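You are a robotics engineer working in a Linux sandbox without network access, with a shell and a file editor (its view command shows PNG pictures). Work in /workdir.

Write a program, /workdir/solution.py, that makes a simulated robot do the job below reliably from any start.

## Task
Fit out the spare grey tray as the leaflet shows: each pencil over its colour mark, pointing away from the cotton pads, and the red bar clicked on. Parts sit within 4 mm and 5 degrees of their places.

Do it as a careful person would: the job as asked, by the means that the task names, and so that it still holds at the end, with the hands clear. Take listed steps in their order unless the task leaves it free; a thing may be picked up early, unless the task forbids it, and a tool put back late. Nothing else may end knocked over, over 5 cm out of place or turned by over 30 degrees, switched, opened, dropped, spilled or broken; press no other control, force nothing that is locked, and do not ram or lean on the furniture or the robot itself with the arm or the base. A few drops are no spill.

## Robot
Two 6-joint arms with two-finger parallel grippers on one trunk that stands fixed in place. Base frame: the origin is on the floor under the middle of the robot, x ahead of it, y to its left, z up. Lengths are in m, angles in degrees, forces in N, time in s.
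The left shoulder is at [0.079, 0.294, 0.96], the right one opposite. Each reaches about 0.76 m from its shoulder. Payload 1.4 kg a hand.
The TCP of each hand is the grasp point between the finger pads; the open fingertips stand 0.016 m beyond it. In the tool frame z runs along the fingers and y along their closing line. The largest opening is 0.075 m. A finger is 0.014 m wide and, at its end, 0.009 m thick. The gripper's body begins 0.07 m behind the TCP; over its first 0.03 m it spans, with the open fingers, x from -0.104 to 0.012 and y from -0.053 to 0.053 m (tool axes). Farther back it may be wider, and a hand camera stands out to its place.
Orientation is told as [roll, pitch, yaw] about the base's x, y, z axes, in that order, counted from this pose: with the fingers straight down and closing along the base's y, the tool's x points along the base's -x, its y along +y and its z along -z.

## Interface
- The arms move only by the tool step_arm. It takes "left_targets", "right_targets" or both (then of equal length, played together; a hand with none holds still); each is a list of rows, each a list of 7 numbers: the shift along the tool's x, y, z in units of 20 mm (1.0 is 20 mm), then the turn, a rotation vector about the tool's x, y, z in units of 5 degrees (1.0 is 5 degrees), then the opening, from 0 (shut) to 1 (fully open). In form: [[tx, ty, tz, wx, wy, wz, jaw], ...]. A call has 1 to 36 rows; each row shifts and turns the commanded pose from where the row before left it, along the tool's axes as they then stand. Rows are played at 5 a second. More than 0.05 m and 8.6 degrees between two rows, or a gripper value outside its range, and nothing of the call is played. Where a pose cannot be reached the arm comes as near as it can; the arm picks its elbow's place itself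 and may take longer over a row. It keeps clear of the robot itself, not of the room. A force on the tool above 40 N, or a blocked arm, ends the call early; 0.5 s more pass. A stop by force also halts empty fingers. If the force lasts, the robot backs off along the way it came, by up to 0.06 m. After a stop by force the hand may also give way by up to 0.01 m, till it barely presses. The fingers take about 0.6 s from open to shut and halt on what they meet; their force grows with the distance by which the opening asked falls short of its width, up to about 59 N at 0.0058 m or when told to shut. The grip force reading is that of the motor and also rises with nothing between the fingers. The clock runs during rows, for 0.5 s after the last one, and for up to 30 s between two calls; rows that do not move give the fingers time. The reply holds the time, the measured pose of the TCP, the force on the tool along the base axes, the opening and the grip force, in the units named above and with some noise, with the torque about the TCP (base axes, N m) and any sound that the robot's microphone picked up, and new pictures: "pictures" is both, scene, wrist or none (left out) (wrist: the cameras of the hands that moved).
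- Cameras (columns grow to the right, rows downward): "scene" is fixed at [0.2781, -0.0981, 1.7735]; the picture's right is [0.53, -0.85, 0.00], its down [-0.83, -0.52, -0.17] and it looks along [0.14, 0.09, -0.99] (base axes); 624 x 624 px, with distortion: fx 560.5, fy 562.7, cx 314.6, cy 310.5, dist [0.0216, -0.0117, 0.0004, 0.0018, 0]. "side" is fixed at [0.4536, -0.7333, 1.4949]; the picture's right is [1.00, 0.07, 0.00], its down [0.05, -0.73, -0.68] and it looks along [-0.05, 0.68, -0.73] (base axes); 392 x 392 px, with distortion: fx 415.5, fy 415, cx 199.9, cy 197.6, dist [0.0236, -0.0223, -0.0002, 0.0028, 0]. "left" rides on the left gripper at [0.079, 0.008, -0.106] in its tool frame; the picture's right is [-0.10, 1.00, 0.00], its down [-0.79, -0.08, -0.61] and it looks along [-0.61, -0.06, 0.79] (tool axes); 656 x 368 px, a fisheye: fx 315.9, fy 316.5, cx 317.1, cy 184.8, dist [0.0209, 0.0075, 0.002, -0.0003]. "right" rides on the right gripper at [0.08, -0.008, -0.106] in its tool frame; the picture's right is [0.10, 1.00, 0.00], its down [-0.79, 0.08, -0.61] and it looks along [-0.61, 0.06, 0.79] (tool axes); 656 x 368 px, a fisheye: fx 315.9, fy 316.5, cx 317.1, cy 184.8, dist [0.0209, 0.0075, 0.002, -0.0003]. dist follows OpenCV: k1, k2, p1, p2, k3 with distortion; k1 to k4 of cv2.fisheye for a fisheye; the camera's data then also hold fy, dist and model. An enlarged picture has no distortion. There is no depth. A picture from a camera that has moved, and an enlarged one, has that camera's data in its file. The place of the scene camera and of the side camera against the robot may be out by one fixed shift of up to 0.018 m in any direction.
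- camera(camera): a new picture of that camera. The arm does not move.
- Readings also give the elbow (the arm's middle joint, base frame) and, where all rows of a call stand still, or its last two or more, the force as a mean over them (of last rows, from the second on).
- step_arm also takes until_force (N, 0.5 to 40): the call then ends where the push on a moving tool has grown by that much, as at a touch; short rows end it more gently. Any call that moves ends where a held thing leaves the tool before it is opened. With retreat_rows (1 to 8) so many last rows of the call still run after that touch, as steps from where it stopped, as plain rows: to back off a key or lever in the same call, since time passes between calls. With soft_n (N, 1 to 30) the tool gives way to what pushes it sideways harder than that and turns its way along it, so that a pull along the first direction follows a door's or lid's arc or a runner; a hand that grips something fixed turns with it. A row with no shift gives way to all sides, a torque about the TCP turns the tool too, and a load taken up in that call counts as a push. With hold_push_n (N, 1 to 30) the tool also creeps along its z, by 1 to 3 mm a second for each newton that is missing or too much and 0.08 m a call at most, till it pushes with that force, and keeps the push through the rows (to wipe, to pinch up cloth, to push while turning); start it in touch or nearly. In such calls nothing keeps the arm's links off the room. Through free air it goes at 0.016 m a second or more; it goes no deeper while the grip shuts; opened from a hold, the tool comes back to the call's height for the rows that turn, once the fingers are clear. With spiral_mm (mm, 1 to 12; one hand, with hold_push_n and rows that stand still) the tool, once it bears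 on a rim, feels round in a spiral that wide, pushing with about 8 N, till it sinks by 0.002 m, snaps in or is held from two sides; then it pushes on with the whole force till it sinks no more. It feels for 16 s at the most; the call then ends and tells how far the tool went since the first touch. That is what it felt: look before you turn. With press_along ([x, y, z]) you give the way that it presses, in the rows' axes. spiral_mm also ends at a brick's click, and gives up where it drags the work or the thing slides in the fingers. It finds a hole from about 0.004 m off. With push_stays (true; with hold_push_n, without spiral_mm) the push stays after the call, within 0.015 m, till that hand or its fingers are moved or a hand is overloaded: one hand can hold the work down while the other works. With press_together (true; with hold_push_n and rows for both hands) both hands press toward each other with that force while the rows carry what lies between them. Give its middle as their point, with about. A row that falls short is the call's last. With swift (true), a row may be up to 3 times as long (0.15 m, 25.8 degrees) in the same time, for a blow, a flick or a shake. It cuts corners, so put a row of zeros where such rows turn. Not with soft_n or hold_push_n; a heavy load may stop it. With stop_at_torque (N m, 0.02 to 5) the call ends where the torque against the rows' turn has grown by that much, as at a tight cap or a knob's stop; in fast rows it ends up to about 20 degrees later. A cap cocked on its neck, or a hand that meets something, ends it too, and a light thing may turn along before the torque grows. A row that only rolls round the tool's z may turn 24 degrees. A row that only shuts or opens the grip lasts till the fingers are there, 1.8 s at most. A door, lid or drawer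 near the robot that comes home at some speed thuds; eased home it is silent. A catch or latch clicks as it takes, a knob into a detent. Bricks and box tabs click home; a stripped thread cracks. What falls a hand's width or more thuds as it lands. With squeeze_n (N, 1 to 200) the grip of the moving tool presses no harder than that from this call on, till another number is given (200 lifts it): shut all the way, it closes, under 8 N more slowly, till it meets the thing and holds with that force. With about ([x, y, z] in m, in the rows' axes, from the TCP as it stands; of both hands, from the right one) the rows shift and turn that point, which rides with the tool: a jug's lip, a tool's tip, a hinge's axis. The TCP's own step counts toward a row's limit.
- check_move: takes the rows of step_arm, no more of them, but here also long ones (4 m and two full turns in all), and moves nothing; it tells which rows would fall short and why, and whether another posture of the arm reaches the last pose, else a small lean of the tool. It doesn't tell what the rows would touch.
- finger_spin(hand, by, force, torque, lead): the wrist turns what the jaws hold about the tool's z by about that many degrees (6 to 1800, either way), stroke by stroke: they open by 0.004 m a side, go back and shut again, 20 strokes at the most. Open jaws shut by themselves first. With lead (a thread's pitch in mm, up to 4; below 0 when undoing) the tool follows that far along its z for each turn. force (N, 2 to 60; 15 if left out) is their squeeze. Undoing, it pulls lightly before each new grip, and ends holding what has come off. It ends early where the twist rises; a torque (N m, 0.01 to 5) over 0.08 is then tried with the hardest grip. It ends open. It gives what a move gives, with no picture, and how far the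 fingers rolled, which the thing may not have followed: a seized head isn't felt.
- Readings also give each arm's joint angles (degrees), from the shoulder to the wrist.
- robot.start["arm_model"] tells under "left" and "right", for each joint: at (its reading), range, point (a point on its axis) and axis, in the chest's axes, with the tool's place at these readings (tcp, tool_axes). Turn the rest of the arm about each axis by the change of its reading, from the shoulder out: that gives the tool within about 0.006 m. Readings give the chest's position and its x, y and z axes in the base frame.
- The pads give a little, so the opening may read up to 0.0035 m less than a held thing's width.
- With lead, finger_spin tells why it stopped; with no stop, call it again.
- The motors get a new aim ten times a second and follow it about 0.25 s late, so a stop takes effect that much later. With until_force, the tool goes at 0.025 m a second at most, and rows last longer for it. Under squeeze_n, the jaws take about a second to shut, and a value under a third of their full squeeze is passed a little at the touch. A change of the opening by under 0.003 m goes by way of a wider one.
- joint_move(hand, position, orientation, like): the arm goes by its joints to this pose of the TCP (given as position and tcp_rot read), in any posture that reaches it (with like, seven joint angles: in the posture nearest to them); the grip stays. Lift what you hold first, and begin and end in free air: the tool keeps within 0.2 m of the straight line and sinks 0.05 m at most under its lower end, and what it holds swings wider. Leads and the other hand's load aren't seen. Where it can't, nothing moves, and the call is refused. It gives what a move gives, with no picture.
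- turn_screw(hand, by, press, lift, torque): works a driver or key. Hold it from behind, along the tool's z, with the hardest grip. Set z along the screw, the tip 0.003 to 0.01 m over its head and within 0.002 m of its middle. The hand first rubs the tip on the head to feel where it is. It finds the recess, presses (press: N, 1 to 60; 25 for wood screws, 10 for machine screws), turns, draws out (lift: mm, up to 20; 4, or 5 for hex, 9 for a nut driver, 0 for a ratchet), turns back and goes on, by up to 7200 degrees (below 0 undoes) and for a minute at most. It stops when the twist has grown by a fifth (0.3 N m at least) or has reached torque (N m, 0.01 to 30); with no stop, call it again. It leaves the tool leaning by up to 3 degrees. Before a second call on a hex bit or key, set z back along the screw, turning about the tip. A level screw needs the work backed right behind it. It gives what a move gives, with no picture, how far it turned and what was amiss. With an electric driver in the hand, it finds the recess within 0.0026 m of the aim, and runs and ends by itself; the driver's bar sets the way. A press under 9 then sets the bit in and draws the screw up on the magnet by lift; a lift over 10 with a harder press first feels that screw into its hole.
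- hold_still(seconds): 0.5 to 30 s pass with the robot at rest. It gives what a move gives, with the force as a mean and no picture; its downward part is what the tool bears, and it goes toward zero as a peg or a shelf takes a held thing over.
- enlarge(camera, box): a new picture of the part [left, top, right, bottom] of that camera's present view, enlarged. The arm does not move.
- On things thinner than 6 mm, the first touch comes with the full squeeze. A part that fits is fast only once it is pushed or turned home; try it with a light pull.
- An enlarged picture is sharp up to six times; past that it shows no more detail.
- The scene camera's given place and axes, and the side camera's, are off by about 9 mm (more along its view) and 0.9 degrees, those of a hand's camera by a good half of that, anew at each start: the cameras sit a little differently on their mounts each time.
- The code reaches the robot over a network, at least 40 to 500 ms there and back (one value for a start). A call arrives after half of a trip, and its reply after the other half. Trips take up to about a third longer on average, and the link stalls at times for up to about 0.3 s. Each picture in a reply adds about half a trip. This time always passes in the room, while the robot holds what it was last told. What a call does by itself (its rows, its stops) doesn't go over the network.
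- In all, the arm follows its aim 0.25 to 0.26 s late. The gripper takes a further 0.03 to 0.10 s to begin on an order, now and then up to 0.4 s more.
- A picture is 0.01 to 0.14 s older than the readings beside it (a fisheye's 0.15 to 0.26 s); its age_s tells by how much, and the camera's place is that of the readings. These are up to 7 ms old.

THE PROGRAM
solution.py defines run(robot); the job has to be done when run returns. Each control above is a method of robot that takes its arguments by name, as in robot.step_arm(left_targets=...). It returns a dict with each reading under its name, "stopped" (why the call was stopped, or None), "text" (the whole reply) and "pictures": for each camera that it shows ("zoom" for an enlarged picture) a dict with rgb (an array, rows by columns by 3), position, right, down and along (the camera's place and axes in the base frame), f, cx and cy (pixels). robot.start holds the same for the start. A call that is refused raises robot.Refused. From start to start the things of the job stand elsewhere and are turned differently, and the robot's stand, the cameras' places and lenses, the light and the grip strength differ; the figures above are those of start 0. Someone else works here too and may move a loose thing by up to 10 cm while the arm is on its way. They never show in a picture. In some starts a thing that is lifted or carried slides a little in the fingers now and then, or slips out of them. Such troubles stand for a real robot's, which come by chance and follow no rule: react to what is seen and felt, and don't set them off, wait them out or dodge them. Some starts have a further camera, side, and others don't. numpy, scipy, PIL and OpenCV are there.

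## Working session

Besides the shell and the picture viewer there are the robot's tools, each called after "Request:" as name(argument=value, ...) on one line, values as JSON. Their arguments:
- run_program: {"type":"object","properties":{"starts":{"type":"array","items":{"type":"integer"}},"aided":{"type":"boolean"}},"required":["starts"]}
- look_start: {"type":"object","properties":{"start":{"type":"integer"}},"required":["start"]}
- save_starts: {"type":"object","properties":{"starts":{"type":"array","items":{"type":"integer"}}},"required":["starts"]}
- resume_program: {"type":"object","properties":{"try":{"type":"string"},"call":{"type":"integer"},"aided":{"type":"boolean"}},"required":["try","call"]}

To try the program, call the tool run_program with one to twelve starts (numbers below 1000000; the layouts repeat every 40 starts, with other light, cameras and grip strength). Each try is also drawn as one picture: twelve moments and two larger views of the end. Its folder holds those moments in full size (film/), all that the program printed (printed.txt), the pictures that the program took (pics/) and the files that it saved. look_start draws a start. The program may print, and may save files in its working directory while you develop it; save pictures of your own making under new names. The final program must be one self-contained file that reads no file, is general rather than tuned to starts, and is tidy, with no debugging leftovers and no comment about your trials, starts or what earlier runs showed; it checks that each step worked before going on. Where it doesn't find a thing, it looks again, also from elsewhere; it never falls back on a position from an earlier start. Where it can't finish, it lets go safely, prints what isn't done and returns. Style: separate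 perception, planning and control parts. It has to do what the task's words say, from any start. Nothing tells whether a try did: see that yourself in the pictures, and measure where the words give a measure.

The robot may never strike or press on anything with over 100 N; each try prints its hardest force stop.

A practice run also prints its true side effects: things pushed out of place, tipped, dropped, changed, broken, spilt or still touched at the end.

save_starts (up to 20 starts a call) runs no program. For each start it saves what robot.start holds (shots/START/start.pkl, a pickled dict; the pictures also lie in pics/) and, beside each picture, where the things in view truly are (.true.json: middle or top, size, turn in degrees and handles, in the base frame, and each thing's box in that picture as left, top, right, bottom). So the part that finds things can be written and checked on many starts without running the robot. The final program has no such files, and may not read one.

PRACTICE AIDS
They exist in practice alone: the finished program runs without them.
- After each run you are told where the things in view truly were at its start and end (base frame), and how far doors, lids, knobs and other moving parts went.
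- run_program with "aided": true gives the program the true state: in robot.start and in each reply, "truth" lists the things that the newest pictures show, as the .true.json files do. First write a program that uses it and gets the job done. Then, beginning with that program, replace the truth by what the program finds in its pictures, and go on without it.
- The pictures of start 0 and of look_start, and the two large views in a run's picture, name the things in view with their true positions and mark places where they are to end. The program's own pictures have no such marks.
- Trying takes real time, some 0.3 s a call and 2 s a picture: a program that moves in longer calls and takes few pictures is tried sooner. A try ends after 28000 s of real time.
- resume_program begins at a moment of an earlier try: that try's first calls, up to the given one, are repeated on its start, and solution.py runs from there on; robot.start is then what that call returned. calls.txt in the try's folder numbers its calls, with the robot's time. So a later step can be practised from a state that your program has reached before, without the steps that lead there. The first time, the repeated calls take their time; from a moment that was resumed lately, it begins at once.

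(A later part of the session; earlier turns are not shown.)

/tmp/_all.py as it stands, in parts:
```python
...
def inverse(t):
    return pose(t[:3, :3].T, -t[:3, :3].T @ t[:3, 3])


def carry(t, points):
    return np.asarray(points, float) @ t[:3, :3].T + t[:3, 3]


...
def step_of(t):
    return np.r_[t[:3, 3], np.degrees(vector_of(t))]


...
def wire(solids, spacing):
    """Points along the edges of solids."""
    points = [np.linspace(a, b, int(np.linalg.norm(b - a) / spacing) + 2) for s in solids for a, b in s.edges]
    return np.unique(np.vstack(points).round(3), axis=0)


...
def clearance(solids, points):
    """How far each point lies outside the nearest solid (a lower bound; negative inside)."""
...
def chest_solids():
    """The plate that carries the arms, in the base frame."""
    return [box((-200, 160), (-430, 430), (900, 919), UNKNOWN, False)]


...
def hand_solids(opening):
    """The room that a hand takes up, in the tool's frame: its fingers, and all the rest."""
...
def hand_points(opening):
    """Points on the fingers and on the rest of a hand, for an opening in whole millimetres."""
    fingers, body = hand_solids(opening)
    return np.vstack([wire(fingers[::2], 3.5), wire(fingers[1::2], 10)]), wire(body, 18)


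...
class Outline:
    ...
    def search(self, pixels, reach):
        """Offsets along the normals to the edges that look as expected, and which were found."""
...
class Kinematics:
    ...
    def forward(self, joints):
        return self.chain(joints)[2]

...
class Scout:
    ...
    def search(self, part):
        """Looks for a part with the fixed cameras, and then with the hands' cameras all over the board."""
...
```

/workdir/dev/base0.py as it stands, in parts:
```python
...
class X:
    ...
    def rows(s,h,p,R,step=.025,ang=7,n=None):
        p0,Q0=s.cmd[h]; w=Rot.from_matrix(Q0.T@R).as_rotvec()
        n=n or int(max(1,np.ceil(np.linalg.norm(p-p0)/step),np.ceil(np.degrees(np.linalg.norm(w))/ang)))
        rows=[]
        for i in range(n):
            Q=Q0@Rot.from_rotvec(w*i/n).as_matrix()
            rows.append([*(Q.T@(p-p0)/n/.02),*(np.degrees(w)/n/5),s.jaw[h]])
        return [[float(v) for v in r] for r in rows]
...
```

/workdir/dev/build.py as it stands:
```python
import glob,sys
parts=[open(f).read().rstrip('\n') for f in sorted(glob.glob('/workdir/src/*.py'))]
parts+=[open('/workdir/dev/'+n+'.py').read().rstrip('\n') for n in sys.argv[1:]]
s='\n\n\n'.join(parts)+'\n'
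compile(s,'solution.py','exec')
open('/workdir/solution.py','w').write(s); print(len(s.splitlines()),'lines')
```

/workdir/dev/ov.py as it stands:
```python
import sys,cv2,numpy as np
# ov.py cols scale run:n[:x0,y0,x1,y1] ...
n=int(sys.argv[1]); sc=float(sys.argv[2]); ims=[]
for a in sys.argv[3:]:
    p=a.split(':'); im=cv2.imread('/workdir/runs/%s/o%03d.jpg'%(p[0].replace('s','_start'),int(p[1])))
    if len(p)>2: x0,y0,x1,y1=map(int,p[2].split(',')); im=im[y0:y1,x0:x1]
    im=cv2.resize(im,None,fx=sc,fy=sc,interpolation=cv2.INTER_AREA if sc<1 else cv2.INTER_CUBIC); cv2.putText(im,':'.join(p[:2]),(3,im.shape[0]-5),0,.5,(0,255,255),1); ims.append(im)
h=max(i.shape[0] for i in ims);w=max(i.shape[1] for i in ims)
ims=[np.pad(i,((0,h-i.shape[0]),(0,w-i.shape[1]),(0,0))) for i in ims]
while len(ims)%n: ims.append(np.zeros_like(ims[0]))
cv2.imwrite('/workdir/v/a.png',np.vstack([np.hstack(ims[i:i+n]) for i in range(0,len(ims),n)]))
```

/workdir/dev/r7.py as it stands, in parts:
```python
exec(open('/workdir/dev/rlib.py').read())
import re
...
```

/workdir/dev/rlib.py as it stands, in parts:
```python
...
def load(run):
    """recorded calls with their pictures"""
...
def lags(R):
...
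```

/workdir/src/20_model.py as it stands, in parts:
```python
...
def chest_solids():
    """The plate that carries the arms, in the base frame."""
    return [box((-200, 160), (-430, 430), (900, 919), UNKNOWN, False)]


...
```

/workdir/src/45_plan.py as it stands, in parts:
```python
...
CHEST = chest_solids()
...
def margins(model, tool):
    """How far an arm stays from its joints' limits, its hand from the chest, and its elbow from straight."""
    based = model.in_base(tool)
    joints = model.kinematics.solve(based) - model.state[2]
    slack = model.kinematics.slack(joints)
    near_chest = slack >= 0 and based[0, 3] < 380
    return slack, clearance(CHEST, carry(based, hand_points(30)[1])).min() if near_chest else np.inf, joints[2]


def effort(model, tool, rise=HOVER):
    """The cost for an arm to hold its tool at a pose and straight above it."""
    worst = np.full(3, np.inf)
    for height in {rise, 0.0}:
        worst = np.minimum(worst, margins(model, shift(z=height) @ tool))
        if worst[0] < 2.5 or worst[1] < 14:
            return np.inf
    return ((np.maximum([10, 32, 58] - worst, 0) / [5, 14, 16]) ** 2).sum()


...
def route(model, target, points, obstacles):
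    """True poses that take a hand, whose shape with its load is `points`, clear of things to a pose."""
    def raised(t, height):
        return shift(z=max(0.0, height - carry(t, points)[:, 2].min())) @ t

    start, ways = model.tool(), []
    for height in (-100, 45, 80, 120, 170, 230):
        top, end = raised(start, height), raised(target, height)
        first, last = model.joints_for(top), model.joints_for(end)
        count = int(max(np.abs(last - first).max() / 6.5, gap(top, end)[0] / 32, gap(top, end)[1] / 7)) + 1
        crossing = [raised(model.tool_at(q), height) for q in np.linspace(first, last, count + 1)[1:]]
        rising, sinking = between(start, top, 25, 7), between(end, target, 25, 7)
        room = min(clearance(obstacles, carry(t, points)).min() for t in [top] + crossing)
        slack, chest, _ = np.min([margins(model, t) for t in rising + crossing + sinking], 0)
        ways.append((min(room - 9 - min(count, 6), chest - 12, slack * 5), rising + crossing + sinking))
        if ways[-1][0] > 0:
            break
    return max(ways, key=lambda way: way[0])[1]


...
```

Request:
run_program(starts=[0], aided=true)

```text
start 0: the program ran to its end; ended at 88 s after 420 calls; force stops 0; side effects: none; picture: runs/021_start0/film.png
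truly, at the start (base frame, m): tray divider middle [0.531, 0.025, 0.761], turned -90.0 degrees; pencil rest middle [0.559, -0.342, 0.757], turned -174.0 degrees; pencil rest middle [0.585, -0.123, 0.757], turned -85.0 degrees; carmine studio pencil middle [0.422, 0.18, 0.767], turned -90.0 degrees; tangerine studio pencil middle [0.536, 0.18, 0.767], turned 90.0 degrees; lemon studio pencil middle [0.308, 0.18, 0.767], turned -90.0 degrees; leaf studio pencil middle [0.498, 0.18, 0.767], turned -90.0 degrees; turquoise studio pencil middle [0.384, 0.18, 0.767], turned 90.0 degrees; cobalt studio pencil middle [0.574, 0.18, 0.767], turned -90.0 degrees; plum studio pencil middle [0.346, 0.18, 0.767], turned -90.0 degrees; blush studio pencil middle [0.46, 0.18, 0.767], turned -90.0 degrees; banded cotton pad bundle middle [0.299, -0.408, 0.76], turned 48.0 degrees; pink block eraser middle [0.576, -0.173, 0.755], turned -52.0 degrees; green block eraser middle [0.452, -0.388, 0.755], turned -61.0 degrees; clip bar middle [0.603, -0.073, 0.757], turned 96.0 degrees; pencil project board middle [0.441, -0.06, 0.754], turned -90.0 degrees
truly, at the end (base frame, m): tray divider middle [0.531, 0.025, 0.761], turned -90.0 degrees; pencil rest middle [0.559, -0.342, 0.757], turned -174.0 degrees; pencil rest middle [0.585, -0.123, 0.757], turned -85.0 degrees; carmine studio pencil middle [0.422, 0.18, 0.767], turned -90.0 degrees; tangerine studio pencil middle [0.536, 0.18, 0.767], turned 90.0 degrees; lemon studio pencil middle [0.308, 0.18, 0.767], turned -90.0 degrees; leaf studio pencil middle [0.498, 0.18, 0.767], turned -90.0 degrees; turquoise studio pencil middle [0.384, 0.18, 0.767], turned 90.0 degrees; cobalt studio pencil middle [0.574, 0.18, 0.767],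 turned -90.0 degrees; plum studio pencil middle [0.346, 0.18, 0.767], turned -90.0 degrees; blush studio pencil middle [0.46, 0.18, 0.767], turned -90.0 degrees; banded cotton pad bundle middle [0.299, -0.408, 0.76], turned 48.0 degrees; pink block eraser middle [0.576, -0.173, 0.755], turned -52.0 degrees; green block eraser middle [0.452, -0.388, 0.755], turned -61.0 degrees; clip bar middle [0.603, -0.073, 0.757], turned 96.0 degrees; pencil project board middle [0.441, -0.06, 0.754], turned -90.0 degrees
right hand would fall short: row 13, 14, 15, 16, 17, 18 (row 13: the arm would meet the robot's body; short by 0.004 m and 0.0 degrees; no clear posture reaches the last pose from here; it does with the tool turned by [-9.0, 10.0, -7.0] degrees about the base axes)
every row is in reach
```

```bash
cd /workdir; python dev/build.py dbg; cat > dev/r8.py <<'EOF'
exec(open('/workdir/dev/rlib.py').read())
import re
np.set_printoptions(precision=0,suppress=True,linewidth=170)
D=pickle.load(open('/workdir/runs/021_start0/probe.pkl','rb')); rows=[]
from collections import Counter
print(Counter(re.sub(r'[-\d., ]+',' ',d[3].split(';')[0])[:90] for d in D))
for hand,P,Q,text in D:
    m=re.search(r'\(row (\d+): ([^;]*)',text)
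    c=[clearance(chest_solids(),carry(p,hand_points(30)[1])).min() for p in P]
    if m and "robot's body" in m.group(2):
        k=int(m.group(1))-4
        if k<1: continue
        hp=carry(P[k],hand_points(30)[1]); j=clearance(chest_solids(),hp).argmin()
        rows.append((c[k],hand,P[k],Q[k],hand_points(30)[1][j],hp[j]))
print(len(rows),np.percentile([r[0] for r in rows],[0,10,50,75,90,95,99,100]))
for r in sorted(rows,key=lambda r:-r[0])[:22]: print('%.0f'%r[0],r[1][0],'tcp',r[2][:3,3],'z',r[2][:3,2]*10,'x',r[2][:3,0]*10,'q',r[3],r[4],r[5])
EOF
python dev/r8.py
```

```text
2374 lines
Counter({'every row is in reach': 205, "left hand would fall short: row (row : the arm would meet the robot's body": 106, "right hand would fall short: row (row : the arm would meet the robot's body": 100, 'right hand would fall short: row (row : the arm would meet the other arm': 9})
206 [-8. -3.  7. 15. 25. 29. 36. 36.]
36 l tcp [310. 139. 785.] z [ 5.  0. -9.] x [-9. -0. -5.] q [ 38.  12. 143.   1. 109.  37.] [  70.  -14. -130.] [185. 120. 864.]
36 r tcp [ 302. -266.  775.] z [ 5. -2. -9.] x [-8.  3. -5.] q [ 13.   5. 156.  -6. 105.  30.] [  52.  -14. -130.] [ 195. -242.  864.]
36 r tcp [ 294. -388.  766.] z [ 3. -3. -9.] x [-9. -1. -3.] q [ -8.  12. 153.  -8. 107. -11.] [  64.  -24. -126.] [ 191. -372.  864.]
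32 l tcp [302.  14. 787.] z [ 5.  3. -8.] x [-8. -1. -5.] q [ 59.  38. 101.  42. 125.  72.] [  52.   14. -130.] [192. -19. 869.]
32 r tcp [ 254. -264.  787.] z [ 1. -7. -7.] x [-6.  5. -6.] q [ 34.  23. 136.  44. 132.  91.] [  12.  -53. -100.] [ 192. -213.  869.]
32 r tcp [ 310. -115.  792.] z [ 5.  0. -8.] x [-8.  2. -5.] q [ 41.  11. 144.  -2. 108.  48.] [  70.   14. -130.] [185. -91. 868.]
31 l tcp [310. -69. 798.] z [ 6.  1. -8.] x [-8. -2. -6.] q [ 64.  42.  92.  36. 124.  73.] [  52.   14. -130.] [191. -81. 873.]
31 r tcp [ 310. -328.  794.] z [ 5. -1. -9.] x [-8.  1. -5.] q [ -6.  -1. 158.  -7.  92.   4.] [  70.  -14. -130.] [ 183. -321.  869.]
30 l tcp [230. -42. 772.] z [-1. -6. -8.] x [-8.  6. -3.] q [ 52.  31. 123.   0.  67.  17.] [  52.  -14. -130.] [189.  50. 870.]
29 l tcp [206. 245. 780.] z [-4.  1. -9.] x [-2. 10.  2.] q [ 28.  26. 133.  45.  86. -49.] [ 12. -53. -85.] [189. 232. 878.]
29 l tcp [ 262. -139.  774.] z [ 2. -5. -9.] x [-8.  4. -4.] q [61. 42. 99.  9. 85. 33.] [  52.  -14. -130.] [189. -68. 872.]
29 r tcp [ 198. -271.  861.] z [ -1.   0. -10.] x [-10.   1.   1.] q [  6.  -4. 139.  53.  88.  13.] [ 12. -53. -70.] [ 189. -323.  932.]
29 r tcp [302. -93. 787.] z [ 5.  4. -8.] x [-8. -1. -6.] q [ 37.  12. 155. -28.  90.  22.] [   0.   40. -200.] [ 184. -138.  948.]
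28 l tcp [ 310. -101.  779.] z [ 6. -1. -8.] x [-8.  2. -6.] q [ 64.  43.  97.  17. 118.  47.] [   0.  -40. -200.] [ 188. -118.  941.]
28 l tcp [318. 277. 812.] z [ 6. -1. -8.] x [-8.  1. -6.] q [  5.  -8. 162. -12.  90.  -0.] [  64.  -24. -126.] [188. 265. 872.]
28 l tcp [278.  93. 795.] z [ 3.  6. -8.] x [-7. -4. -6.] q [ 56.  34. 109.  56. 127. 101.] [   0.   40. -183.] [188.  20. 942.]
27 l tcp [302. 362. 800.] z [ 5. -2. -8.] x [-7.  3. -6.] q [-25.  -1. 156.  -1.  64. -43.] [  52.  -14. -130.] [187. 397. 874.]
26 r tcp [ 262. -254.  804.] z [ 2.  6. -7.] x [-7. -4. -6.] q [-13.   4. 153.  17.  47. -46.] [  52.   14. -130.] [ 183. -348.  874.]
26 r tcp [ 270. -268.  768.] z [ 3.  3. -9.] x [-7. -6. -4.] q [  4.   3. 160.  -3.  76. -33.] [   0.   40. -183.] [ 186. -287.  934.]
25 l tcp [294. 241. 794.] z [ 5. -2. -9.] x [-8.  3. -5.] q [ 12.  -4. 160.  -7.  84. -10.] [  52.  -14. -130.] [185. 272. 878.]
25 r tcp [ 238. -347.  786.] z [-2. -3. -9.] x [ 3. -9.  3.] q [ 13.  14. 148.  33. 105. -91.] [ -71.   53. -100.] [ 185. -263.  875.]
25 l tcp [302. 116. 770.] z [ 5. -3. -8.] x [-8.  2. -6.] q [ 36.  14. 155. -26.  93.  19.] [   0.  -40. -200.] [185. 142. 935.]
```

```bash
cd /workdir && cat > dev/r9.py <<'EOF'
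exec(open('/workdir/dev/rlib.py').read())
import re
from scipy.optimize import minimize,differential_evolution
np.set_printoptions(precision=0,suppress=True,linewidth=170)
D=pickle.load(open('/workdir/runs/021_start0/probe.pkl','rb')); bad=[];good=[]
for hand,P,Q,text in D:
    m=re.search(r'\(row (\d+): ([^;]*)',text)
    if m and "robot's body" in m.group(2):
        k=int(m.group(1))-4
        if k>=1: bad.append(P[k]); good.append(P[k-1])
    elif not m: good.append(P[-1])
bad=np.array(bad);good=np.array(good); A=np.concatenate([bad,good]); y=np.r_[np.ones(len(bad)),-np.ones(len(good))]
print(len(bad),len(good))
# capsules in the tool frame against a box
def dist(p,X,Z0,Z1): 
    a=p[...,0]-X; b=np.maximum(Z0-p[...,2],p[...,2]-Z1)
    return np.hypot(a.clip(0),b.clip(0))+np.minimum(np.maximum(a,b),0)
t=np.linspace(0,1,7)[:,None]
def caps(v):
    return [(np.array([v[3],-v[4],v[5]])*(1-t)+t*np.array([v[3],v[4],v[5]]),v[6]),
            (np.array([v[7],-v[8],v[9]])*(1-t)+t*np.array([v[7],v[8],v[9]]),v[10]),
            (np.array([v[11],0,v[12]])*(1-t)+t*np.array([v[13],0,v[14]]),v[15]),
            (np.array([v[16],0,v[17]])*(1-t)+t*np.array([v[18],0,v[19]]),v[20])]
def cl(v,A=A): return np.min([dist(np.einsum('nij,kj->nki',A[:,:3,:3],p)+A[:,None,:3,3],*v[:3]).min(1)-r for p,r in caps(v)],0)
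v0=np.array([160,900,919, -20,30,-85,40, -80,30,-85,40, -45,-100,-45,-250,50, 20,-115,80,-110,35.])
best=None
rng=np.random.default_rng(0)
for it in range(8):
    v=v0+rng.normal(0,8,len(v0))*(it>0)
    r=minimize(lambda v:np.logaddexp(0,y*cl(v)/2).sum()+(((v-v0)/np.r_[10,10,10,[30]*18])**2).sum(),v,method='L-BFGS-B')
    if best is None or r.fun<best.fun: best=r
v=best.x; c=cl(v); print(best.fun,v); print('bad',np.percentile(c[y>0],[0,10,50,90,97,100]),'good',np.percentile(c[y<0],[0,3,10,50,90]))
c=np.array([clearance(chest_solids(),carry(p,hand_points(30)[1])).min() for p in A]); print('old bad',np.percentile(c[y>0],[0,10,50,90,97,100]),'good',np.percentile(c[y<0],[0,3,10,50,90]))
R=[]
for run in ('020_start3','020_start7','020_start8'):
    Rr=load(run); K,L=lags(Rr); allp=[]
    for i,h,P,a,b in L:
        x=Rr[i][2]; ks=[k for k in x if 'out of reach' in k]
        if ks: row=int(re.search(r'row (\d+)',x[ks[0]]).group(1)); print(run,'refused at',cl(v,np.array([K[h].forward(P[row])])))
        elif P is not None: allp+=[K[h].forward(q) for q in P if 100<K[h].forward(q)[0,3] and abs(K[h].forward(q)[1,3])<400]
    print(run,'passed',np.sort(cl(v,np.array(allp)))[:60:4])
EOF
python dev/r9.py
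```

```text
206 411
329.62805838196164 [ 158.  830.  864.   -9.   30.  -17.   32.  -71.   34.  -66.   40.  -21.  -67.  -32. -269.   70.   17. -117.   80. -130.   20.]
bad [-21.  -8.  -3.   2.   6.  17.] good [-31.  -4.  -0.   7.  40.]
old bad [-8. -3.  7. 25. 31. 36.] good [-9. -7. -5.  5. 24.]
020_start3 refused at [-5.]
020_start3 refused at [-5.]
020_start3 passed [-5.  5.  7.  8.  8.  9. 10. 11. 12. 13. 13. 14. 14. 17. 18.]
020_start7 refused at [6.]
020_start7 refused at [7.]
020_start7 passed [-10.  -9.  -9.  -7.  -7.  -6.  -6.  -6.  -6.  -5.  -5.  -5.  -5.  -5.  -4.]
020_start8 refused at [5.]
020_start8 passed [-9. -9. -9. -8. -8. -8. -7. -7. -7. -7. -7. -6. -6. -5. -5.]
```

```bash
cd /workdir && python -c "
import cv2,numpy as np
a=cv2.resize(cv2.imread('start0/pics/000_side.png'),None,fx=2,fy=2,interpolation=cv2.INTER_CUBIC)
b=cv2.resize(cv2.imread('start0/pics/000_scene.png'),(784,784))
cv2.imwrite('v/a.png',np.hstack([a,b]))"; ls runs/020_start7/film | head -20
```

```text
00_0s.png
01_43s.png
02_90s.png
03_123s.png
04_156s.png
05_226s.png
06_287s.png
07_446s.png
08_557s.png
09_698s.png
10_967s.png
11_1065s.png
```

View /workdir/v/a.png

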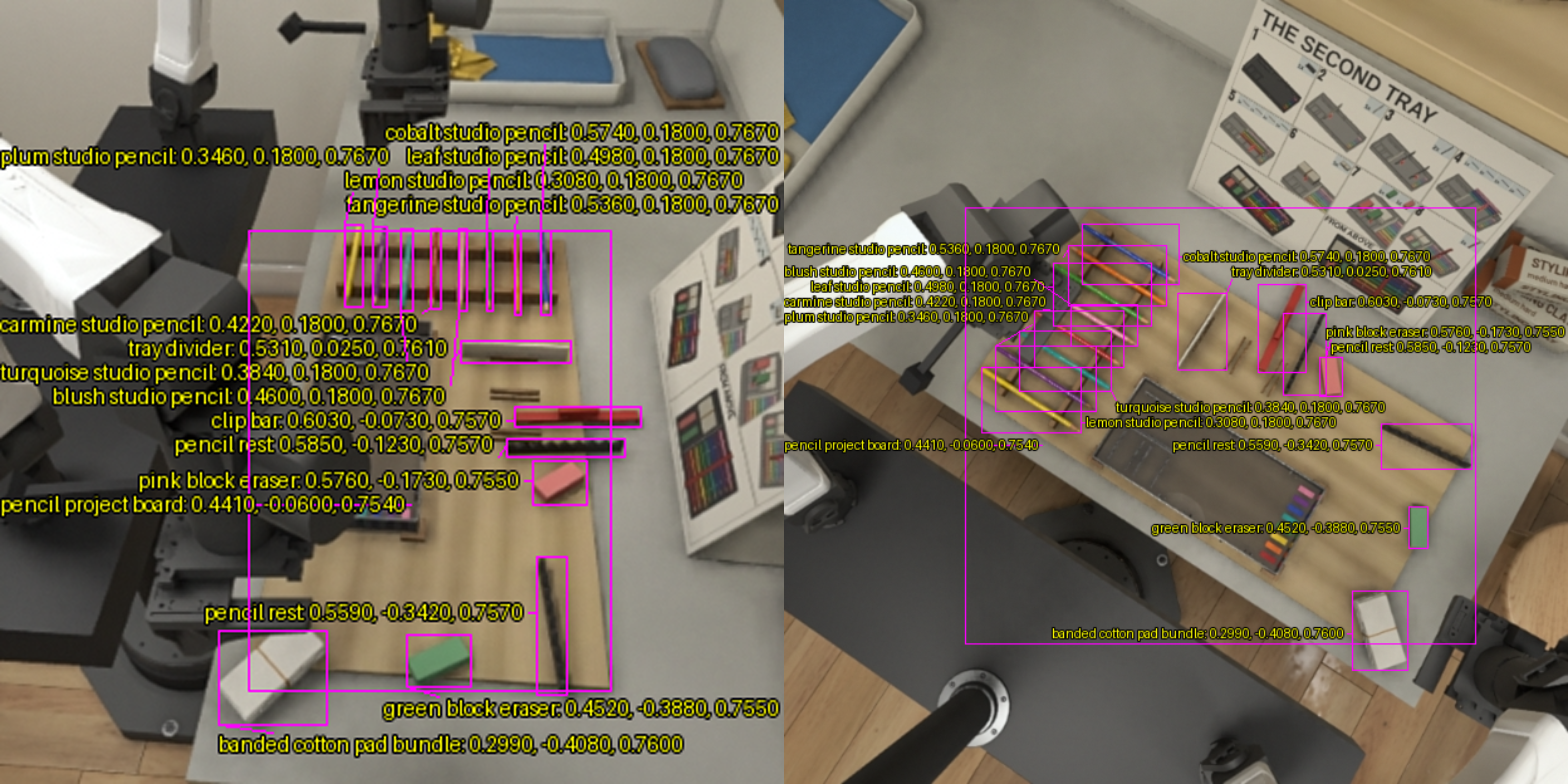

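```bash
cd /workdir && cat > dev/r10.py <<'EOF'
exec(open('/workdir/dev/r9.py').read().split('# capsules')[0])
def dist(p,X,Z0,Z1): 
    a=p[...,0]-X; b=np.maximum(Z0-p[...,2],p[...,2]-Z1)
    return np.hypot(a.clip(0),b.clip(0))+np.minimum(np.maximum(a,b),0)
F,B=hand_solids(30)
groups=[wire(F,8)]+[wire([b],10) for b in B]
W=[np.einsum('nij,kj->nki',A[:,:3,:3],p)+A[:,None,:3,3] for p in groups]
def cl(v,W=W): return np.min([dist(w,160,v[0],919).min(1)-r for w,r in zip(W,v[1:])],0)
for Z0 in (900,880,870,860,850,840,820,780):
    r=minimize(lambda v:np.logaddexp(0,y*cl(np.r_[Z0,v])/2).sum()+((v-10)**2).sum()/400,np.full(6,10.),method='Powell')
    c=cl(np.r_[Z0,r.x]); print(Z0,'%.0f'%r.fun,r.x,'bad',np.percentile(c[y>0],[0,10,50,90,97,100]),'good',np.percentile(c[y<0],[0,3,10,50,90]))
for Z0 in (860,):
  c=cl(np.r_[Z0,np.zeros(6)]); which=np.argmin([dist(w,160,Z0,919).min(1) for w in W],0)
  for g in range(6): 
    if ((which==g)&(y>0)).any(): print(g,((which==g)&(y>0)).sum(),np.percentile(c[(which==g)&(y>0)],[0,10,50,90,100]),'good',np.percentile(c[(which==g)&(y<0)],[0,10,50]) if ((which==g)&(y<0)).any() else '')
  for k in np.argsort(-c*(y>0))[:12]:
    g=which[k]; j=dist(W[g][k],160,Z0,919).argmin(); print('%.0f'%c[k],g,groups[g][j],W[g][k][j],'z',A[k][:3,2]*10,'x',A[k][:3,0]*10)
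EOF
python dev/r10.py
```

```text
206 411
900 1142 [-10.   7.  -9.  19.  10. -14.] bad [-26. -12.   2.  19.  29.  34.] good [-28. -18.  -7.   6.  22.]
880 1004 [-22.   7.   1.   8.  12. -17.] bad [-20.  -8.   3.  14.  21.  31.] good [-24. -15.  -7.   5.  18.]
870 930 [-26.   7.   1.   6.  11. -18.] bad [-20.  -8.   2.  13.  21.  27.] good [-28. -13.  -7.   6.  17.]
860 886 [-27.   7.   1.   2.  10. -19.] bad [-19.  -8.   2.  12.  19.  25.] good [-32. -13.  -7.   6.  17.]
850 858 [-27.   7.   1.  -0.  10. -19.] bad [-19.  -8.   2.  11.  16.  24.] good [-38. -12.  -7.   6.  17.]
840 846 [-27.   7.   0.  -0.  10. -18.] bad [-19.  -8.   1.  11.  14.  24.] good [-38. -12.  -7.   6.  17.]
820 830 [-27.   7.   0. -13.  10. -18.] bad [-20.  -8.   1.  10.  14.  24.] good [-38. -12.  -7.   6.  17.]
780 830 [-28.   7.   0. -10.  11. -18.] bad [-20.  -8.   1.  10.  14.  24.] good [-38. -12.  -7.   6.  17.]
0 19 [-21.  -9.   5.  17.  28.] good [-25. -21.  -4.]
1 20 [-4. -1.  5. 12. 15.] good [1. 3. 8.]
2 97 [-16.  -6.   2.  11.  24.] good [-12.  -8.   5.]
3 17 [-8. -6.  3. 18. 27.] good [-10.  -7.   4.]
4 4 [ 0.  5. 20. 28. 30.] good [-6.  1. 30.]
5 49 [-21. -12.   1.  13.  25.] good [-29. -15.  -5.]
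30 4 [  70.  -14. -130.] [175. 156. 834.] z [ 5. -3. -8.] x [-8.  2. -6.]
28 0 [  7. -24.   2.] [ 188. -294.  859.] z [ -1.   0. -10.] x [-10.   1.   1.]
27 3 [   0.  -40. -212.] [ 180. -232.  937.] z [ 6. -2. -8.] x [-8.  3. -6.]
26 3 [   0.   40. -194.] [181. 198. 934.] z [ 6.  4. -7.] x [-7. -1. -7.]
25 5 [  64.  -24. -126.] [ 178. -155.  843.] z [ 1. -7. -7.] x [-6.  5. -6.]
24 4 [  70.  -14. -130.] [177. -89. 844.] z [ 6. -1. -8.] x [-8.  2. -6.]
24 2 [ 12. -53. -70.] [184. 234. 865.] z [-4.  1. -9.] x [-2. 10.  2.]
22 2 [-104.  -53.  -70.] [182.  99. 889.] z [-4. -4. -8.] x [ 1.  8. -5.]
21 5 [ 96. -24. -92.] [ 181. -116.  909.] z [-4. -2. -9.] x [-5.  9.  0.]
20 5 [  72.   24. -126.] [ 172. -131.  844.] z [ 5.  4. -8.] x [-8. -1. -6.]
18 0 [  7.  27. -18.] [ 178. -168.  857.] z [-3. -2. -9.] x [-8. -4.  4.]
18 2 [-104.  -53.  -70.] [178. 102. 869.] z [-3.  1. -9.] x [ 0. 10.  1.]
```

```bash
cd /workdir && cat > dev/r11.py <<'EOF'
exec(open('/workdir/dev/rlib.py').read())
np.set_printoptions(precision=1,suppress=True,linewidth=170)
for run in sys.argv[1:]:
    R=load(run); K,L=lags(R)
    for j,(i,h,P,a,b) in enumerate(L):
        x=R[i][2]; ks=[k for k in x if 'out of reach' in k]
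        if ks or x.get('stopped'):
            print(run,i,h,'rows',len(P)-1,(x[ks[0]][:20] if ks else x['stopped'][:60]))
            for (i2,h2,P2,a2,b2) in L[j-1:j+4]:
                print('    ',i2,h2,'joint_move' if P2 is None else (len(P2)-1,step_of(inverse(K[h2].forward(b2))@K[h2].forward(P2[-1]))))
EOF
python dev/r11.py 020_start3 020_start7 020_start8 020_start2 | cut -c1-140 | head -60; grep -n "STOPPED\|PRINT" runs/020_start2/out.txt | cut -c1-200
```

```text
020_start3 84 left rows 12 row 12 (row 12: the 
     83 left (3, array([-11.3,   0.1, -10.5,  -0.1,  -1.3,  -0. ]))
     84 left (12, array([ 4. , -0.5,  3.6, -0.5, -0.1,  0.2]))
     85 left joint_move
     86 left (5, array([-7.8, -3.8, -7.1,  0.8, -0.4, -0.8]))
     87 left (8, array([ 3.1, -0.4,  2.7, -0.7, -0.5,  0.1]))
020_start3 376 left rows 11 row 10 (row 10: the 
     375 left (3, array([-15. ,  -3.3, -10.1,   0.5,  -1.3,  -0.3]))
     376 left (11, array([  4.6,   3.4, -13.6,   0.4,  -1.5,  -0.9]))
     377 left (2, array([  2.6,   1.4, -14.7,   0.5,  -0.9,  -0.6]))
     378 left (17, array([  6.3, -13. ,  -3.4,   0.5,  -0.2,   0.2]))
     379 left (7, array([  6.3, -11.3,  -2.2,   0.1,  -0.5,   0.4]))
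020_start7 358 right rows 18 row 8 (row 8: the ar
     357 right (1, array([-2.1, -1.6, -1.1,  0.3, -0.3, -0.1]))
     358 right (18, array([-28.2,  13.1,   8.3,   6.1, -17.1,  63.9]))
     359 right joint_move
     360 right (8, array([-20.9, -20.3,  21. ,  -4.8,   1.1, -34.2]))
     361 right (8, array([-20.1, -19.4,  21.6,  -4.7,   1. , -34.1]))
020_start7 360 right rows 8 row 2 (row 2: the ar
     359 right joint_move
     360 right (8, array([-20.9, -20.3,  21. ,  -4.8,   1.1, -34.2]))
     361 right (8, array([-20.1, -19.4,  21.6,  -4.7,   1. , -34.1]))
     362 right (1, array([-20.8, -16.7,  22. ,  -4.9,   0.9, -34. ]))
     363 right (2, array([-20.5, -15. ,  22. ,  -5. ,   0.8, -33.5]))
020_start8 285 right rows 18 row 2 (row 2: the ar
     284 right (1, array([-0.6, -1.1, -1.8,  0.1, -0.2,  0.2]))
     285 right (18, array([-26.2,  13.9,  -8.6,  20.4, -21.8,  91.7]))
     286 right (3, array([-11.8,  30.3, -10.9,  21.4, -13.4,  93.1]))
     287 right (1, array([-10.2,  30. , -12.5,  21.3, -13.5,  93.4]))
     288 right (2, array([-10.1,  30.4, -11.9,  21.2, -13.5,  93.2]))
020_start2 90 left rows 2 stopped in row 2 (left hand): the held thing left the tool; 
     89 left (5, array([ 9.6, -3.6,  8.2,  0.3,  0.7, -0.4]))
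     90 left (2, array([ 5.9, -0.6,  3.1, -0.1,  0.4, -0.1]))
     91 left joint_move
     92 left (2, array([ 0.2,  1. , -1. , -0.2,  0. ,  0.1]))
     93 left (4, array([ -7.4,   5.5, -12.2,  -1.5,  -0.4,   0.9]))
70:[90 258] STOPPED stopped in row 2 (left hand): the held thing left the tool; the commanded pose is now the measured one
72:[91 258] STOPPED stopped (left hand): the held thing left the tool; the commanded pose is now the measured one
74:[91 258] PRINT second pencil rest: the left arm was stopped: stopped in row 2 (left hand): the held thing left the tool; the commanded pose is now the measured one
87:[103 318] STOPPED stopped in row 3 (left hand): the held thing left the tool; the commanded pose is now the measured one
89:[104 319] PRINT second pencil rest: the left arm was stopped: stopped in row 3 (left hand): the held thing left the tool; the commanded pose is now the measured one
105:[125 412] PRINT second pencil rest: the fingers have not shut on it
118:[136 480] PRINT second pencil rest: the fingers have not shut on it
132:[148 563] STOPPED stopped in row 2 (left hand): the held thing left the tool; the commanded pose is now the measured one
134:[149 564] PRINT second pencil rest: the left arm was stopped: stopped in row 2 (left hand): the held thing left the tool; the commanded pose is now the measured one
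143:[155 590] PRINT second pencil rest: no hand can take it where it lies
144:[155 590] PRINT Given up at: second pencil rest
146:[157 615] PRINT Not done: second pencil rest, pink pencil, purple pencil, blue pencil, turquoise pencil, green pencil, yellow pencil, orange pencil, red pencil, cotton pads, green eraser, pink eraTraceback (most recent call last):
  File "/workdir/dev/r11.py", line 8, in <module>
    print(run,i,h,'rows',len(P)-1,(x[ks[0]][:20] if ks else x['stopped'][:60]))
                         ~~~^^^
TypeError: object of type 'NoneType' has no len()
```

```bash
cd /workdir && cat dev/t24.py dev/plib.py; ls shots | tr '\n' ' '; python - <<'EOF'
import json,glob
for s in range(20):
    f=glob.glob(f'/workdir/shots/{s}/pics/*scene.true.json')
    if not f: continue
    t=json.load(open(f[0])); t=t.get('things',t) if isinstance(t,dict) else t
    d=[x for x in t if x['name']=='tray divider'][0]; c=d.get('centre') or d.get('middle')
    print(s,round(c[0]*1000-175),round(c[1]*1000-120),round(c[2]*1000-13),end=' | ')
EOF
```

```text
exec(open('/workdir/dev/plib.py').read())
for s in map(int,sys.argv[1:]):
    W,M,O=setup(s)
    print('start',s,O[:2])
    for p in W.parts:
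        txt=''
        for leg in range(3):
            t0=time.time(); P=Planner(W,M,p); k=P.plan()
            if k is None: txt+=' NO PLAN'; break
            o=P.onward(k.grasp); roll=step_of(inverse(p.pose)@k.tool@inverse(k.grasp.hold))[3]
            txt+=' | %.1f %s roll%+d open%d'%(k.cost,desc(W,p,k.grasp),roll,k.opening-k.grasp.width)
            if isinstance(o,Handover):
                txt+=' HANDOVER %s at %s'%(desc(W,p,o.grasp),step_of(o.place).round()); o=P.onward(o.grasp)
            txt+=(' -> %s'%(step_of(inverse(p.goal)@o.place)[:4].round() if p.kind=='pencil' else (o.place-p.goal)[2,3].round(1)) if o.final else ' STOP %s'%step_of(o.place)[[0,1,5]].round())+' %.1fs'%(time.time()-t0)
            if o.final: break
            p.pose=o.place
        p.pose=p.goal
        print('  %-18s'%p.name,txt,flush=True)
exec(open('/workdir/dev/lib.py').read())
def desc(W,p,g):
    h=g.hold; tip=carry(h,(0,0,16)); sg=1 if h[0,0]>0 else -1
    return '%s off%+d lean%+d'%(g.hand[0],tip[0]*sg,-np.degrees(np.arcsin(h[0,2]))*sg)
def setup(s):
    d,T=start(s); O=np.r_[tray_xy(T),748]; W=World(); M={}
    for h in('left','right'):
        K=Kinematics(d,h); M[h]=HandModel(K,shift(79,8,-106),K.solve(tool_reading(d,h))); M[h].begin(shift(*O))
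    rests=[t for t in T if tname(t)=='rest']
    for p in W.parts:
        if p.kind=='pencil': p.pose=shift(RACK_X[RACK.index(p.material)],RACK_Y,RACK_Z)@turn(Z_AXIS,90 if p.material in('turquoise','orange') else -90); continue
        t=rests.pop() if p.material=='rest' else [t for t in T if tname(t)==p.material][0]
        p.pose=W.resting(p,tpose(t,O)@turn(X_AXIS,90 if t['tilt']>60 else 0))
    return W,M,O
0 1 10 11 12 13 14 15 16 17 18 19 2 3 4 40 41 42 43 44 45 46 47 48 49 5 50 51 52 53 54 55 56 57 58 59 6 7 8 9 0 356 -95 748 | 1 406 -45 748 | 2 256 -95 748 | 3 306 55 748 | 4 306 55 748 | 5 356 -95 748 | 6 306 -95 748 | 7 256 -145 748 | 8 256 5 748 | 9 356 5 748 | 10 406 -45 748 | 11 406 55 748 | 12 356 -45 748 | 13 306 -95 748 | 14 256 -45 748 | 15 406 -95 748 | 16 406 5 748 | 17 306 -95 748 | 18 356 -45 748 | 19 306 -95 748 | 
```

```bash
cd /workdir && python - <<'EOF'
import re
p='src/20_model.py'; s=open(p).read()
s=s.replace("(-430, 430), (900, 919)","(-430, 430), (845, 919)"); open(p,'w').write(s)
p='src/45_plan.py'; s=open(p).read()
s=s.replace("""    return slack, clearance(CHEST, carry(based, hand_points(30)[1])).min() if near_chest else np.inf, joints[2]""",
"""    return slack, clearance(CHEST, carry(based, np.vstack(hand_points(30)))).min() if near_chest else np.inf, joints[2]""")
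s=s.replace("worst[1] < 14:","worst[1] < 16:").replace("[10, 32, 58] - worst, 0) / [5, 14, 16]","[10, 38, 58] - worst, 0) / [5, 11, 16]").replace("chest - 12,","chest - 24,")
open(p,'w').write(s)
EOF
python dev/build.py dbg; (python dev/t24.py 7 14 > /tmp/a.txt &  python dev/t24.py 8 2 > /tmp/b.txt; wait); cat /tmp/a.txt /tmp/b.txt | grep -v "purple\|blue\|turq\|green pen\|yellow" | cut -c1-190
```

```text
2374 lines
start 7 [ 256. -145.]
  divider             | 4.7 r off-31 lean+0 roll+12 open17 -> 0.0 1.2s
  first pencil rest   | 2.3 r off+0 lean-20 roll+0 open16 -> 0.0 1.1s
  second pencil rest  | 7.5 r off+15 lean+0 roll+0 open16 STOP [  65. -230.  150.] 3.1s | 2.3 r off+0 lean-20 roll+0 open16 -> 0.0 1.2s
  pink pencil         | 3.5 r off+31 lean+10 roll+0 open16 -> [ 0.  0. 15. 14.] 5.0s
  orange pencil       | 5.5 r off+31 lean+0 roll-29 open16 -> [  0.   0.  15. -26.] 8.0s
  red pencil          | 5.8 r off+31 lean+0 roll+12 open16 -> [  0.   0.  15. -26.] 7.4s
  cotton pads         | 6.4 r off-15 lean-10 roll+21 open12 -> 0.0 1.6s
  green eraser        | 4.8 r off+0 lean-29 roll-12 open17 -> 5.0 2.5s
  pink eraser         | 4.1 r off+0 lean-29 roll+0 open16 -> 5.0 2.6s
  red bar             | 3.3 r off-15 lean-10 roll+0 open16 -> 0.0 1.5s
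start 14 [256. -45.]
  divider             | 4.0 l off-31 lean+0 roll+0 open16 -> 0.0 1.2s
  first pencil rest   | 2.8 r off+15 lean-29 roll+0 open16 -> 0.0 1.4s
  second pencil rest  | 3.7 l off+31 lean+0 roll+0 open10 -> 0.0 1.1s
  pink pencil         | 2.9 l off+31 lean+0 roll+0 open16 -> [ 0.  0. 15. 14.] 4.1s
  orange pencil       | 3.8 l off+31 lean+0 roll+0 open16 -> [  0.   0.  15. -26.] 3.6s
  red pencil          | 5.5 l off+31 lean+0 roll+0 open16 -> [  0.   0.  15. -26.] 7.5s
  cotton pads         | 0.0 r off+0 lean+0 roll+0 open16 -> 0.0 0.8s
  green eraser        | 4.1 r off+0 lean-29 roll+0 open16 -> 5.0 2.7s
  pink eraser         | 4.2 r off+0 lean-29 roll+0 open16 -> 5.0 2.6s
  red bar             | 13.3 r off+15 lean+10 roll-12 open17 HANDOVER l off-31 lean+0 at [ 94.  45.  95.   0.  68. 167.] -> 1.5 9.5s
start 8 [256.   5.]
  divider             | 3.7 l off-15 lean-10 roll+0 open16 -> 0.0 1.4s
  first pencil rest   | 2.3 r off+0 lean-20 roll+0 open16 -> 0.0 1.2s
  second pencil rest  | 6.3 r off+0 lean-20 roll+21 open12 -> 0.0 3.7s
  pink pencil         | 2.9 l off+31 lean+0 roll+0 open16 -> [ 0.  0. 15. 14.] 4.8s
  orange pencil       | 3.8 l off+31 lean+0 roll+0 open16 -> [  0.   0.  15. -26.] 3.6s
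  red pencil          | 5.5 l off+31 lean+0 roll+0 open16 -> [  0.   0.  15. -26.] 7.4s
  cotton pads         | 10.4 r off+0 lean+0 roll-29 open10 -> 0.0 1.8s
  green eraser        | 4.8 l off+0 lean-29 roll-12 open17 -> 5.0 2.9s
  pink eraser         | 9.1 r off+0 lean+0 roll+0 open15 STOP [140. -80.  30.] 2.2s | 8.8 l off+0 lean-29 roll-21 open8 -> 5.0 2.3s
  red bar             | 2.1 r off+15 lean-20 roll+0 open16 -> 0.0 1.3s
start 2 [256. -95.]
  divider             | 4.7 l off-31 lean+0 roll-12 open17 -> 0.0 1.1s
  first pencil rest   | 4.1 r off-31 lean+0 roll+0 open16 -> 0.0 1.2s
  second pencil rest  | 16.8 l off+31 lean+10 roll+12 open7 HANDOVER r off+0 lean-20 at [ 94.  95.  95.  44. -16. -38.] -> 0.0 7.8s
  pink pencil         | 3.2 l off+31 lean+0 roll+0 open16 -> [ 0.  0. 15. 14.] 4.1s
  orange pencil       | 4.6 l off+31 lean+10 roll+0 open16 -> [  0.   0.  15. -26.] 8.8s
  red pencil          | 5.9 l off+31 lean+10 roll+0 open16 -> [  0.   0.  15. -26.] 7.9s
  cotton pads         | 0.0 r off+0 lean+0 roll+0 open16 -> 0.0 0.8s
  green eraser        | 4.1 r off+0 lean-29 roll+0 open16 -> 5.0 2.7s
  pink eraser         | 4.1 r off+0 lean-29 roll+0 open16 -> 5.0 3.3s
  red bar             | 2.9 r off+15 lean-20 roll-12 open17 -> 0.0 1.6s
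```

```bash
cd /workdir && awk '/===== second pencil rest/,/END/' runs/020_start2/out.txt | cut -c1-150 | head -52; python dev/ov.py 2 0.8 020s2:85 020s2:98 020s2:120 020s2:143 2>/dev/null || ls runs/020_start2/*.jpg | tail -12
```

```text
[81 192] ===== second pencil rest r283
[81 192]   plan 18.9 l tip(46.5 -2.2 0.0) z(-5.9 -8.1 0.0) w17.6 open 28 roll 0
[86 229]  look l 0.75 234  (-0.2 -2.6 0.8) open 75.1
[86 229]   track second pencil rest sh 0.86 n 32 g 0.12 d (3.1 -3.0 1.5 -0.1 0.4 1.3)   TRUE-est (-0.5 -2.9 -0.4) tilt 90 h6
[86 229]   plan 18.7 l tip(46.5 0.3 -0.0) z(-5.9 -8.1 0.0) w17.6 open 34 roll 0
[87 252]    jaw 33.6 -> 33.9 0.1
[89 255]    creep (-0.6 0.2 0.6 0.1 0.5 0.0) F (1.3 -0.4 0.8)
[90 258] STOPPED stopped in row 2 (left hand): the held thing left the tool; the commanded pose is now the measured one
[90 258] EXTRA [('stopped in row 2 (left hand)', 'the held thing left the tool; the commanded pose is now the measured one')]
[91 258] STOPPED stopped (left hand): the held thing left the tool; the commanded pose is now the measured one
[91 258] EXTRA [('stopped (left hand)', 'the held thing left the tool; the commanded pose is now the measured one')]
[91 258] PRINT second pencil rest: the left arm was stopped: stopped in row 2 (left hand): the held thing left the tool; the commanded pose is now the
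[91 258]   free_hands
[92 259]    jaw 5.2 -> 6.0 0.0
[93 261]    creep (0.6 -0.2 0.2 0.1 0.2 0.0) F (-0.6 0.2 -1.8)
[95 264] ===== second pencil rest r384
[95 264]   plan 18.7 l tip(31.0 0.3 -0.0) z(-5.9 -8.1 0.0) w17.6 open 28 roll 0
[97 284]  look l 0.76 240  (0.4 1.8 -2.3) open 75.3
[97 284]   track second pencil rest sh 1.00 n 40 g 0.13 d (-0.7 0.0 7.9 0.1 1.3 0.2)   TRUE-est (-0.2 -3.0 -0.4) tilt 90 h6
[97 284]   plan 18.9 l tip(31.0 0.3 -0.0) z(-5.9 -8.1 0.0) w17.6 open 34 roll 0
[98 311]    jaw 33.6 -> 35.0 0.2
[100 313]    creep (-1.3 0.9 -3.0 0.1 0.1 0.1) F (0.1 2.8 3.1)
[101 314]    creep (-0.6 0.8 -0.6 0.1 0.1 0.1) F (-4.6 1.5 0.7)
[102 316]    jaw 0.0 -> 14.0 25.8
[103 318] STOPPED stopped in row 3 (left hand): the held thing left the tool; the commanded pose is now the measured one
[103 318] EXTRA [('stopped in row 3 (left hand)', 'the held thing left the tool; the commanded pose is now the measured one')]
[104 319] PRINT second pencil rest: the left arm was stopped: stopped in row 3 (left hand): the held thing left the tool; the commanded pose is now th
[104 319]   free_hands
[105 320]    jaw 5.3 -> 4.7 0.1
[106 321]    creep (1.3 -0.4 1.7 -0.1 -0.2 0.0) F (0.4 -0.3 -1.2)
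[108 325] ===== second pencil rest r480
[116 333] survey scene (254.6 -88.7 751.9 0.2 -0.3 0.4)
[116 333]   located second pencil rest (286.9 78.5 -4.8 72.5 64.2 64.5) False
[116 333]   plan 19.7 l tip(46.5 0.3 -0.0) z(-5.9 -8.1 0.0) w17.6 open 34 roll 0
[119 374]  look l 0.80 236  (0.8 0.0 -0.2) open 74.9
[119 374]   track second pencil rest sh 0.95 n 36 g 0.22 d (2.0 -0.3 -0.1 0.0 -0.1 -0.0)   TRUE-est (-0.1 -2.4 0.1) tilt 90 h6
[119 374]   plan 19.7 l tip(46.5 0.3 -0.0) z(-5.9 -8.1 0.0) w17.6 open 34 roll -0
[120 405]    jaw 33.6 -> 33.9 0.0
[122 408]    creep (-2.0 0.9 -0.2 0.2 0.7 0.1) F (-3.1 2.6 1.6)
[123 409]    creep (-2.3 1.4 -0.5 0.3 0.7 0.1) F (-2.2 1.2 -0.6)
[124 410]    creep (-0.4 1.9 0.9 0.1 0.4 0.1) F (2.6 -0.9 -0.9)
[125 412]    jaw 0.0 -> 0.2 21.9
[125 412] PRINT second pencil rest: the fingers have not shut on it
[125 412]   free_hands
[126 413]    jaw 5.2 -> 5.8 0.0
[127 414]    creep (-0.1 0.1 -0.9 0.0 0.0 -0.0) F (2.2 -0.6 -1.8)
[129 418] ===== second pencil rest r634
[129 418]   plan 19.7 l tip(46.5 0.3 -0.0) z(-5.9 -8.1 0.0) w17.6 open 34 roll -0
[131 446]  look l 0.80 258  (-2.9 0.1 -1.9) open 75.1
[131 446]   track second pencil rest sh 0.97 n 37 g 0.24 d (-0.5 0.1 2.3 0.1 -1.9 -0.0)   TRUE-est (-0.3 -1.7 0.0) tilt 90 h6
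[131 446]   plan 24.5 l tip(46.5 2.4 -0.0) z(-7.2 -6.9 0.0) w17.6 open 34 roll 0
[132 473]    jaw 33.6 -> 38.4 0.0
runs/020_start2/o055.jpg
runs/020_start2/o060.jpg
runs/020_start2/o070.jpg
runs/020_start2/o072.jpg
runs/020_start2/o081.jpg
runs/020_start2/o086.jpg
runs/020_start2/o097.jpg
runs/020_start2/o119.jpg
runs/020_start2/o131.jpg
runs/020_start2/o142.jpg
runs/020_start2/o144.jpg
runs/020_start2/o155.jpg
```

```bash
cd /workdir && python dev/ov.py 2 0.85 020s2:86 020s2:97 020s2:119 020s2:144; python - <<'EOF'
import json,glob
for s in range(20):
    t=json.load(open(glob.glob(f'/workdir/shots/{s}/pics/*scene.true.json')[0])); t=t.get('things',t) if isinstance(t,dict) else t
    for x in t:
        if ('rest' in x['name'] or 'bar' in x['name'] or 'divider' in x['name'] or 'eraser' in x['name'] or 'pad' in x['name']) and x.get('tilt',0)>20: print(s,x['name'],x.get('centre'),x.get('tilt'),x.get('yaw',x.get('turn')))
EOF
```

```text
2 pencil rest [0.53, -0.014, 0.743] 90 167.0
5 pencil rest [0.663, 0.092, 0.743] 90 43.0
5 green block eraser [0.451, -0.408, 0.753] 22 -98.0
14 clip bar [0.541, -0.153, 0.747] 90 -1.0
```

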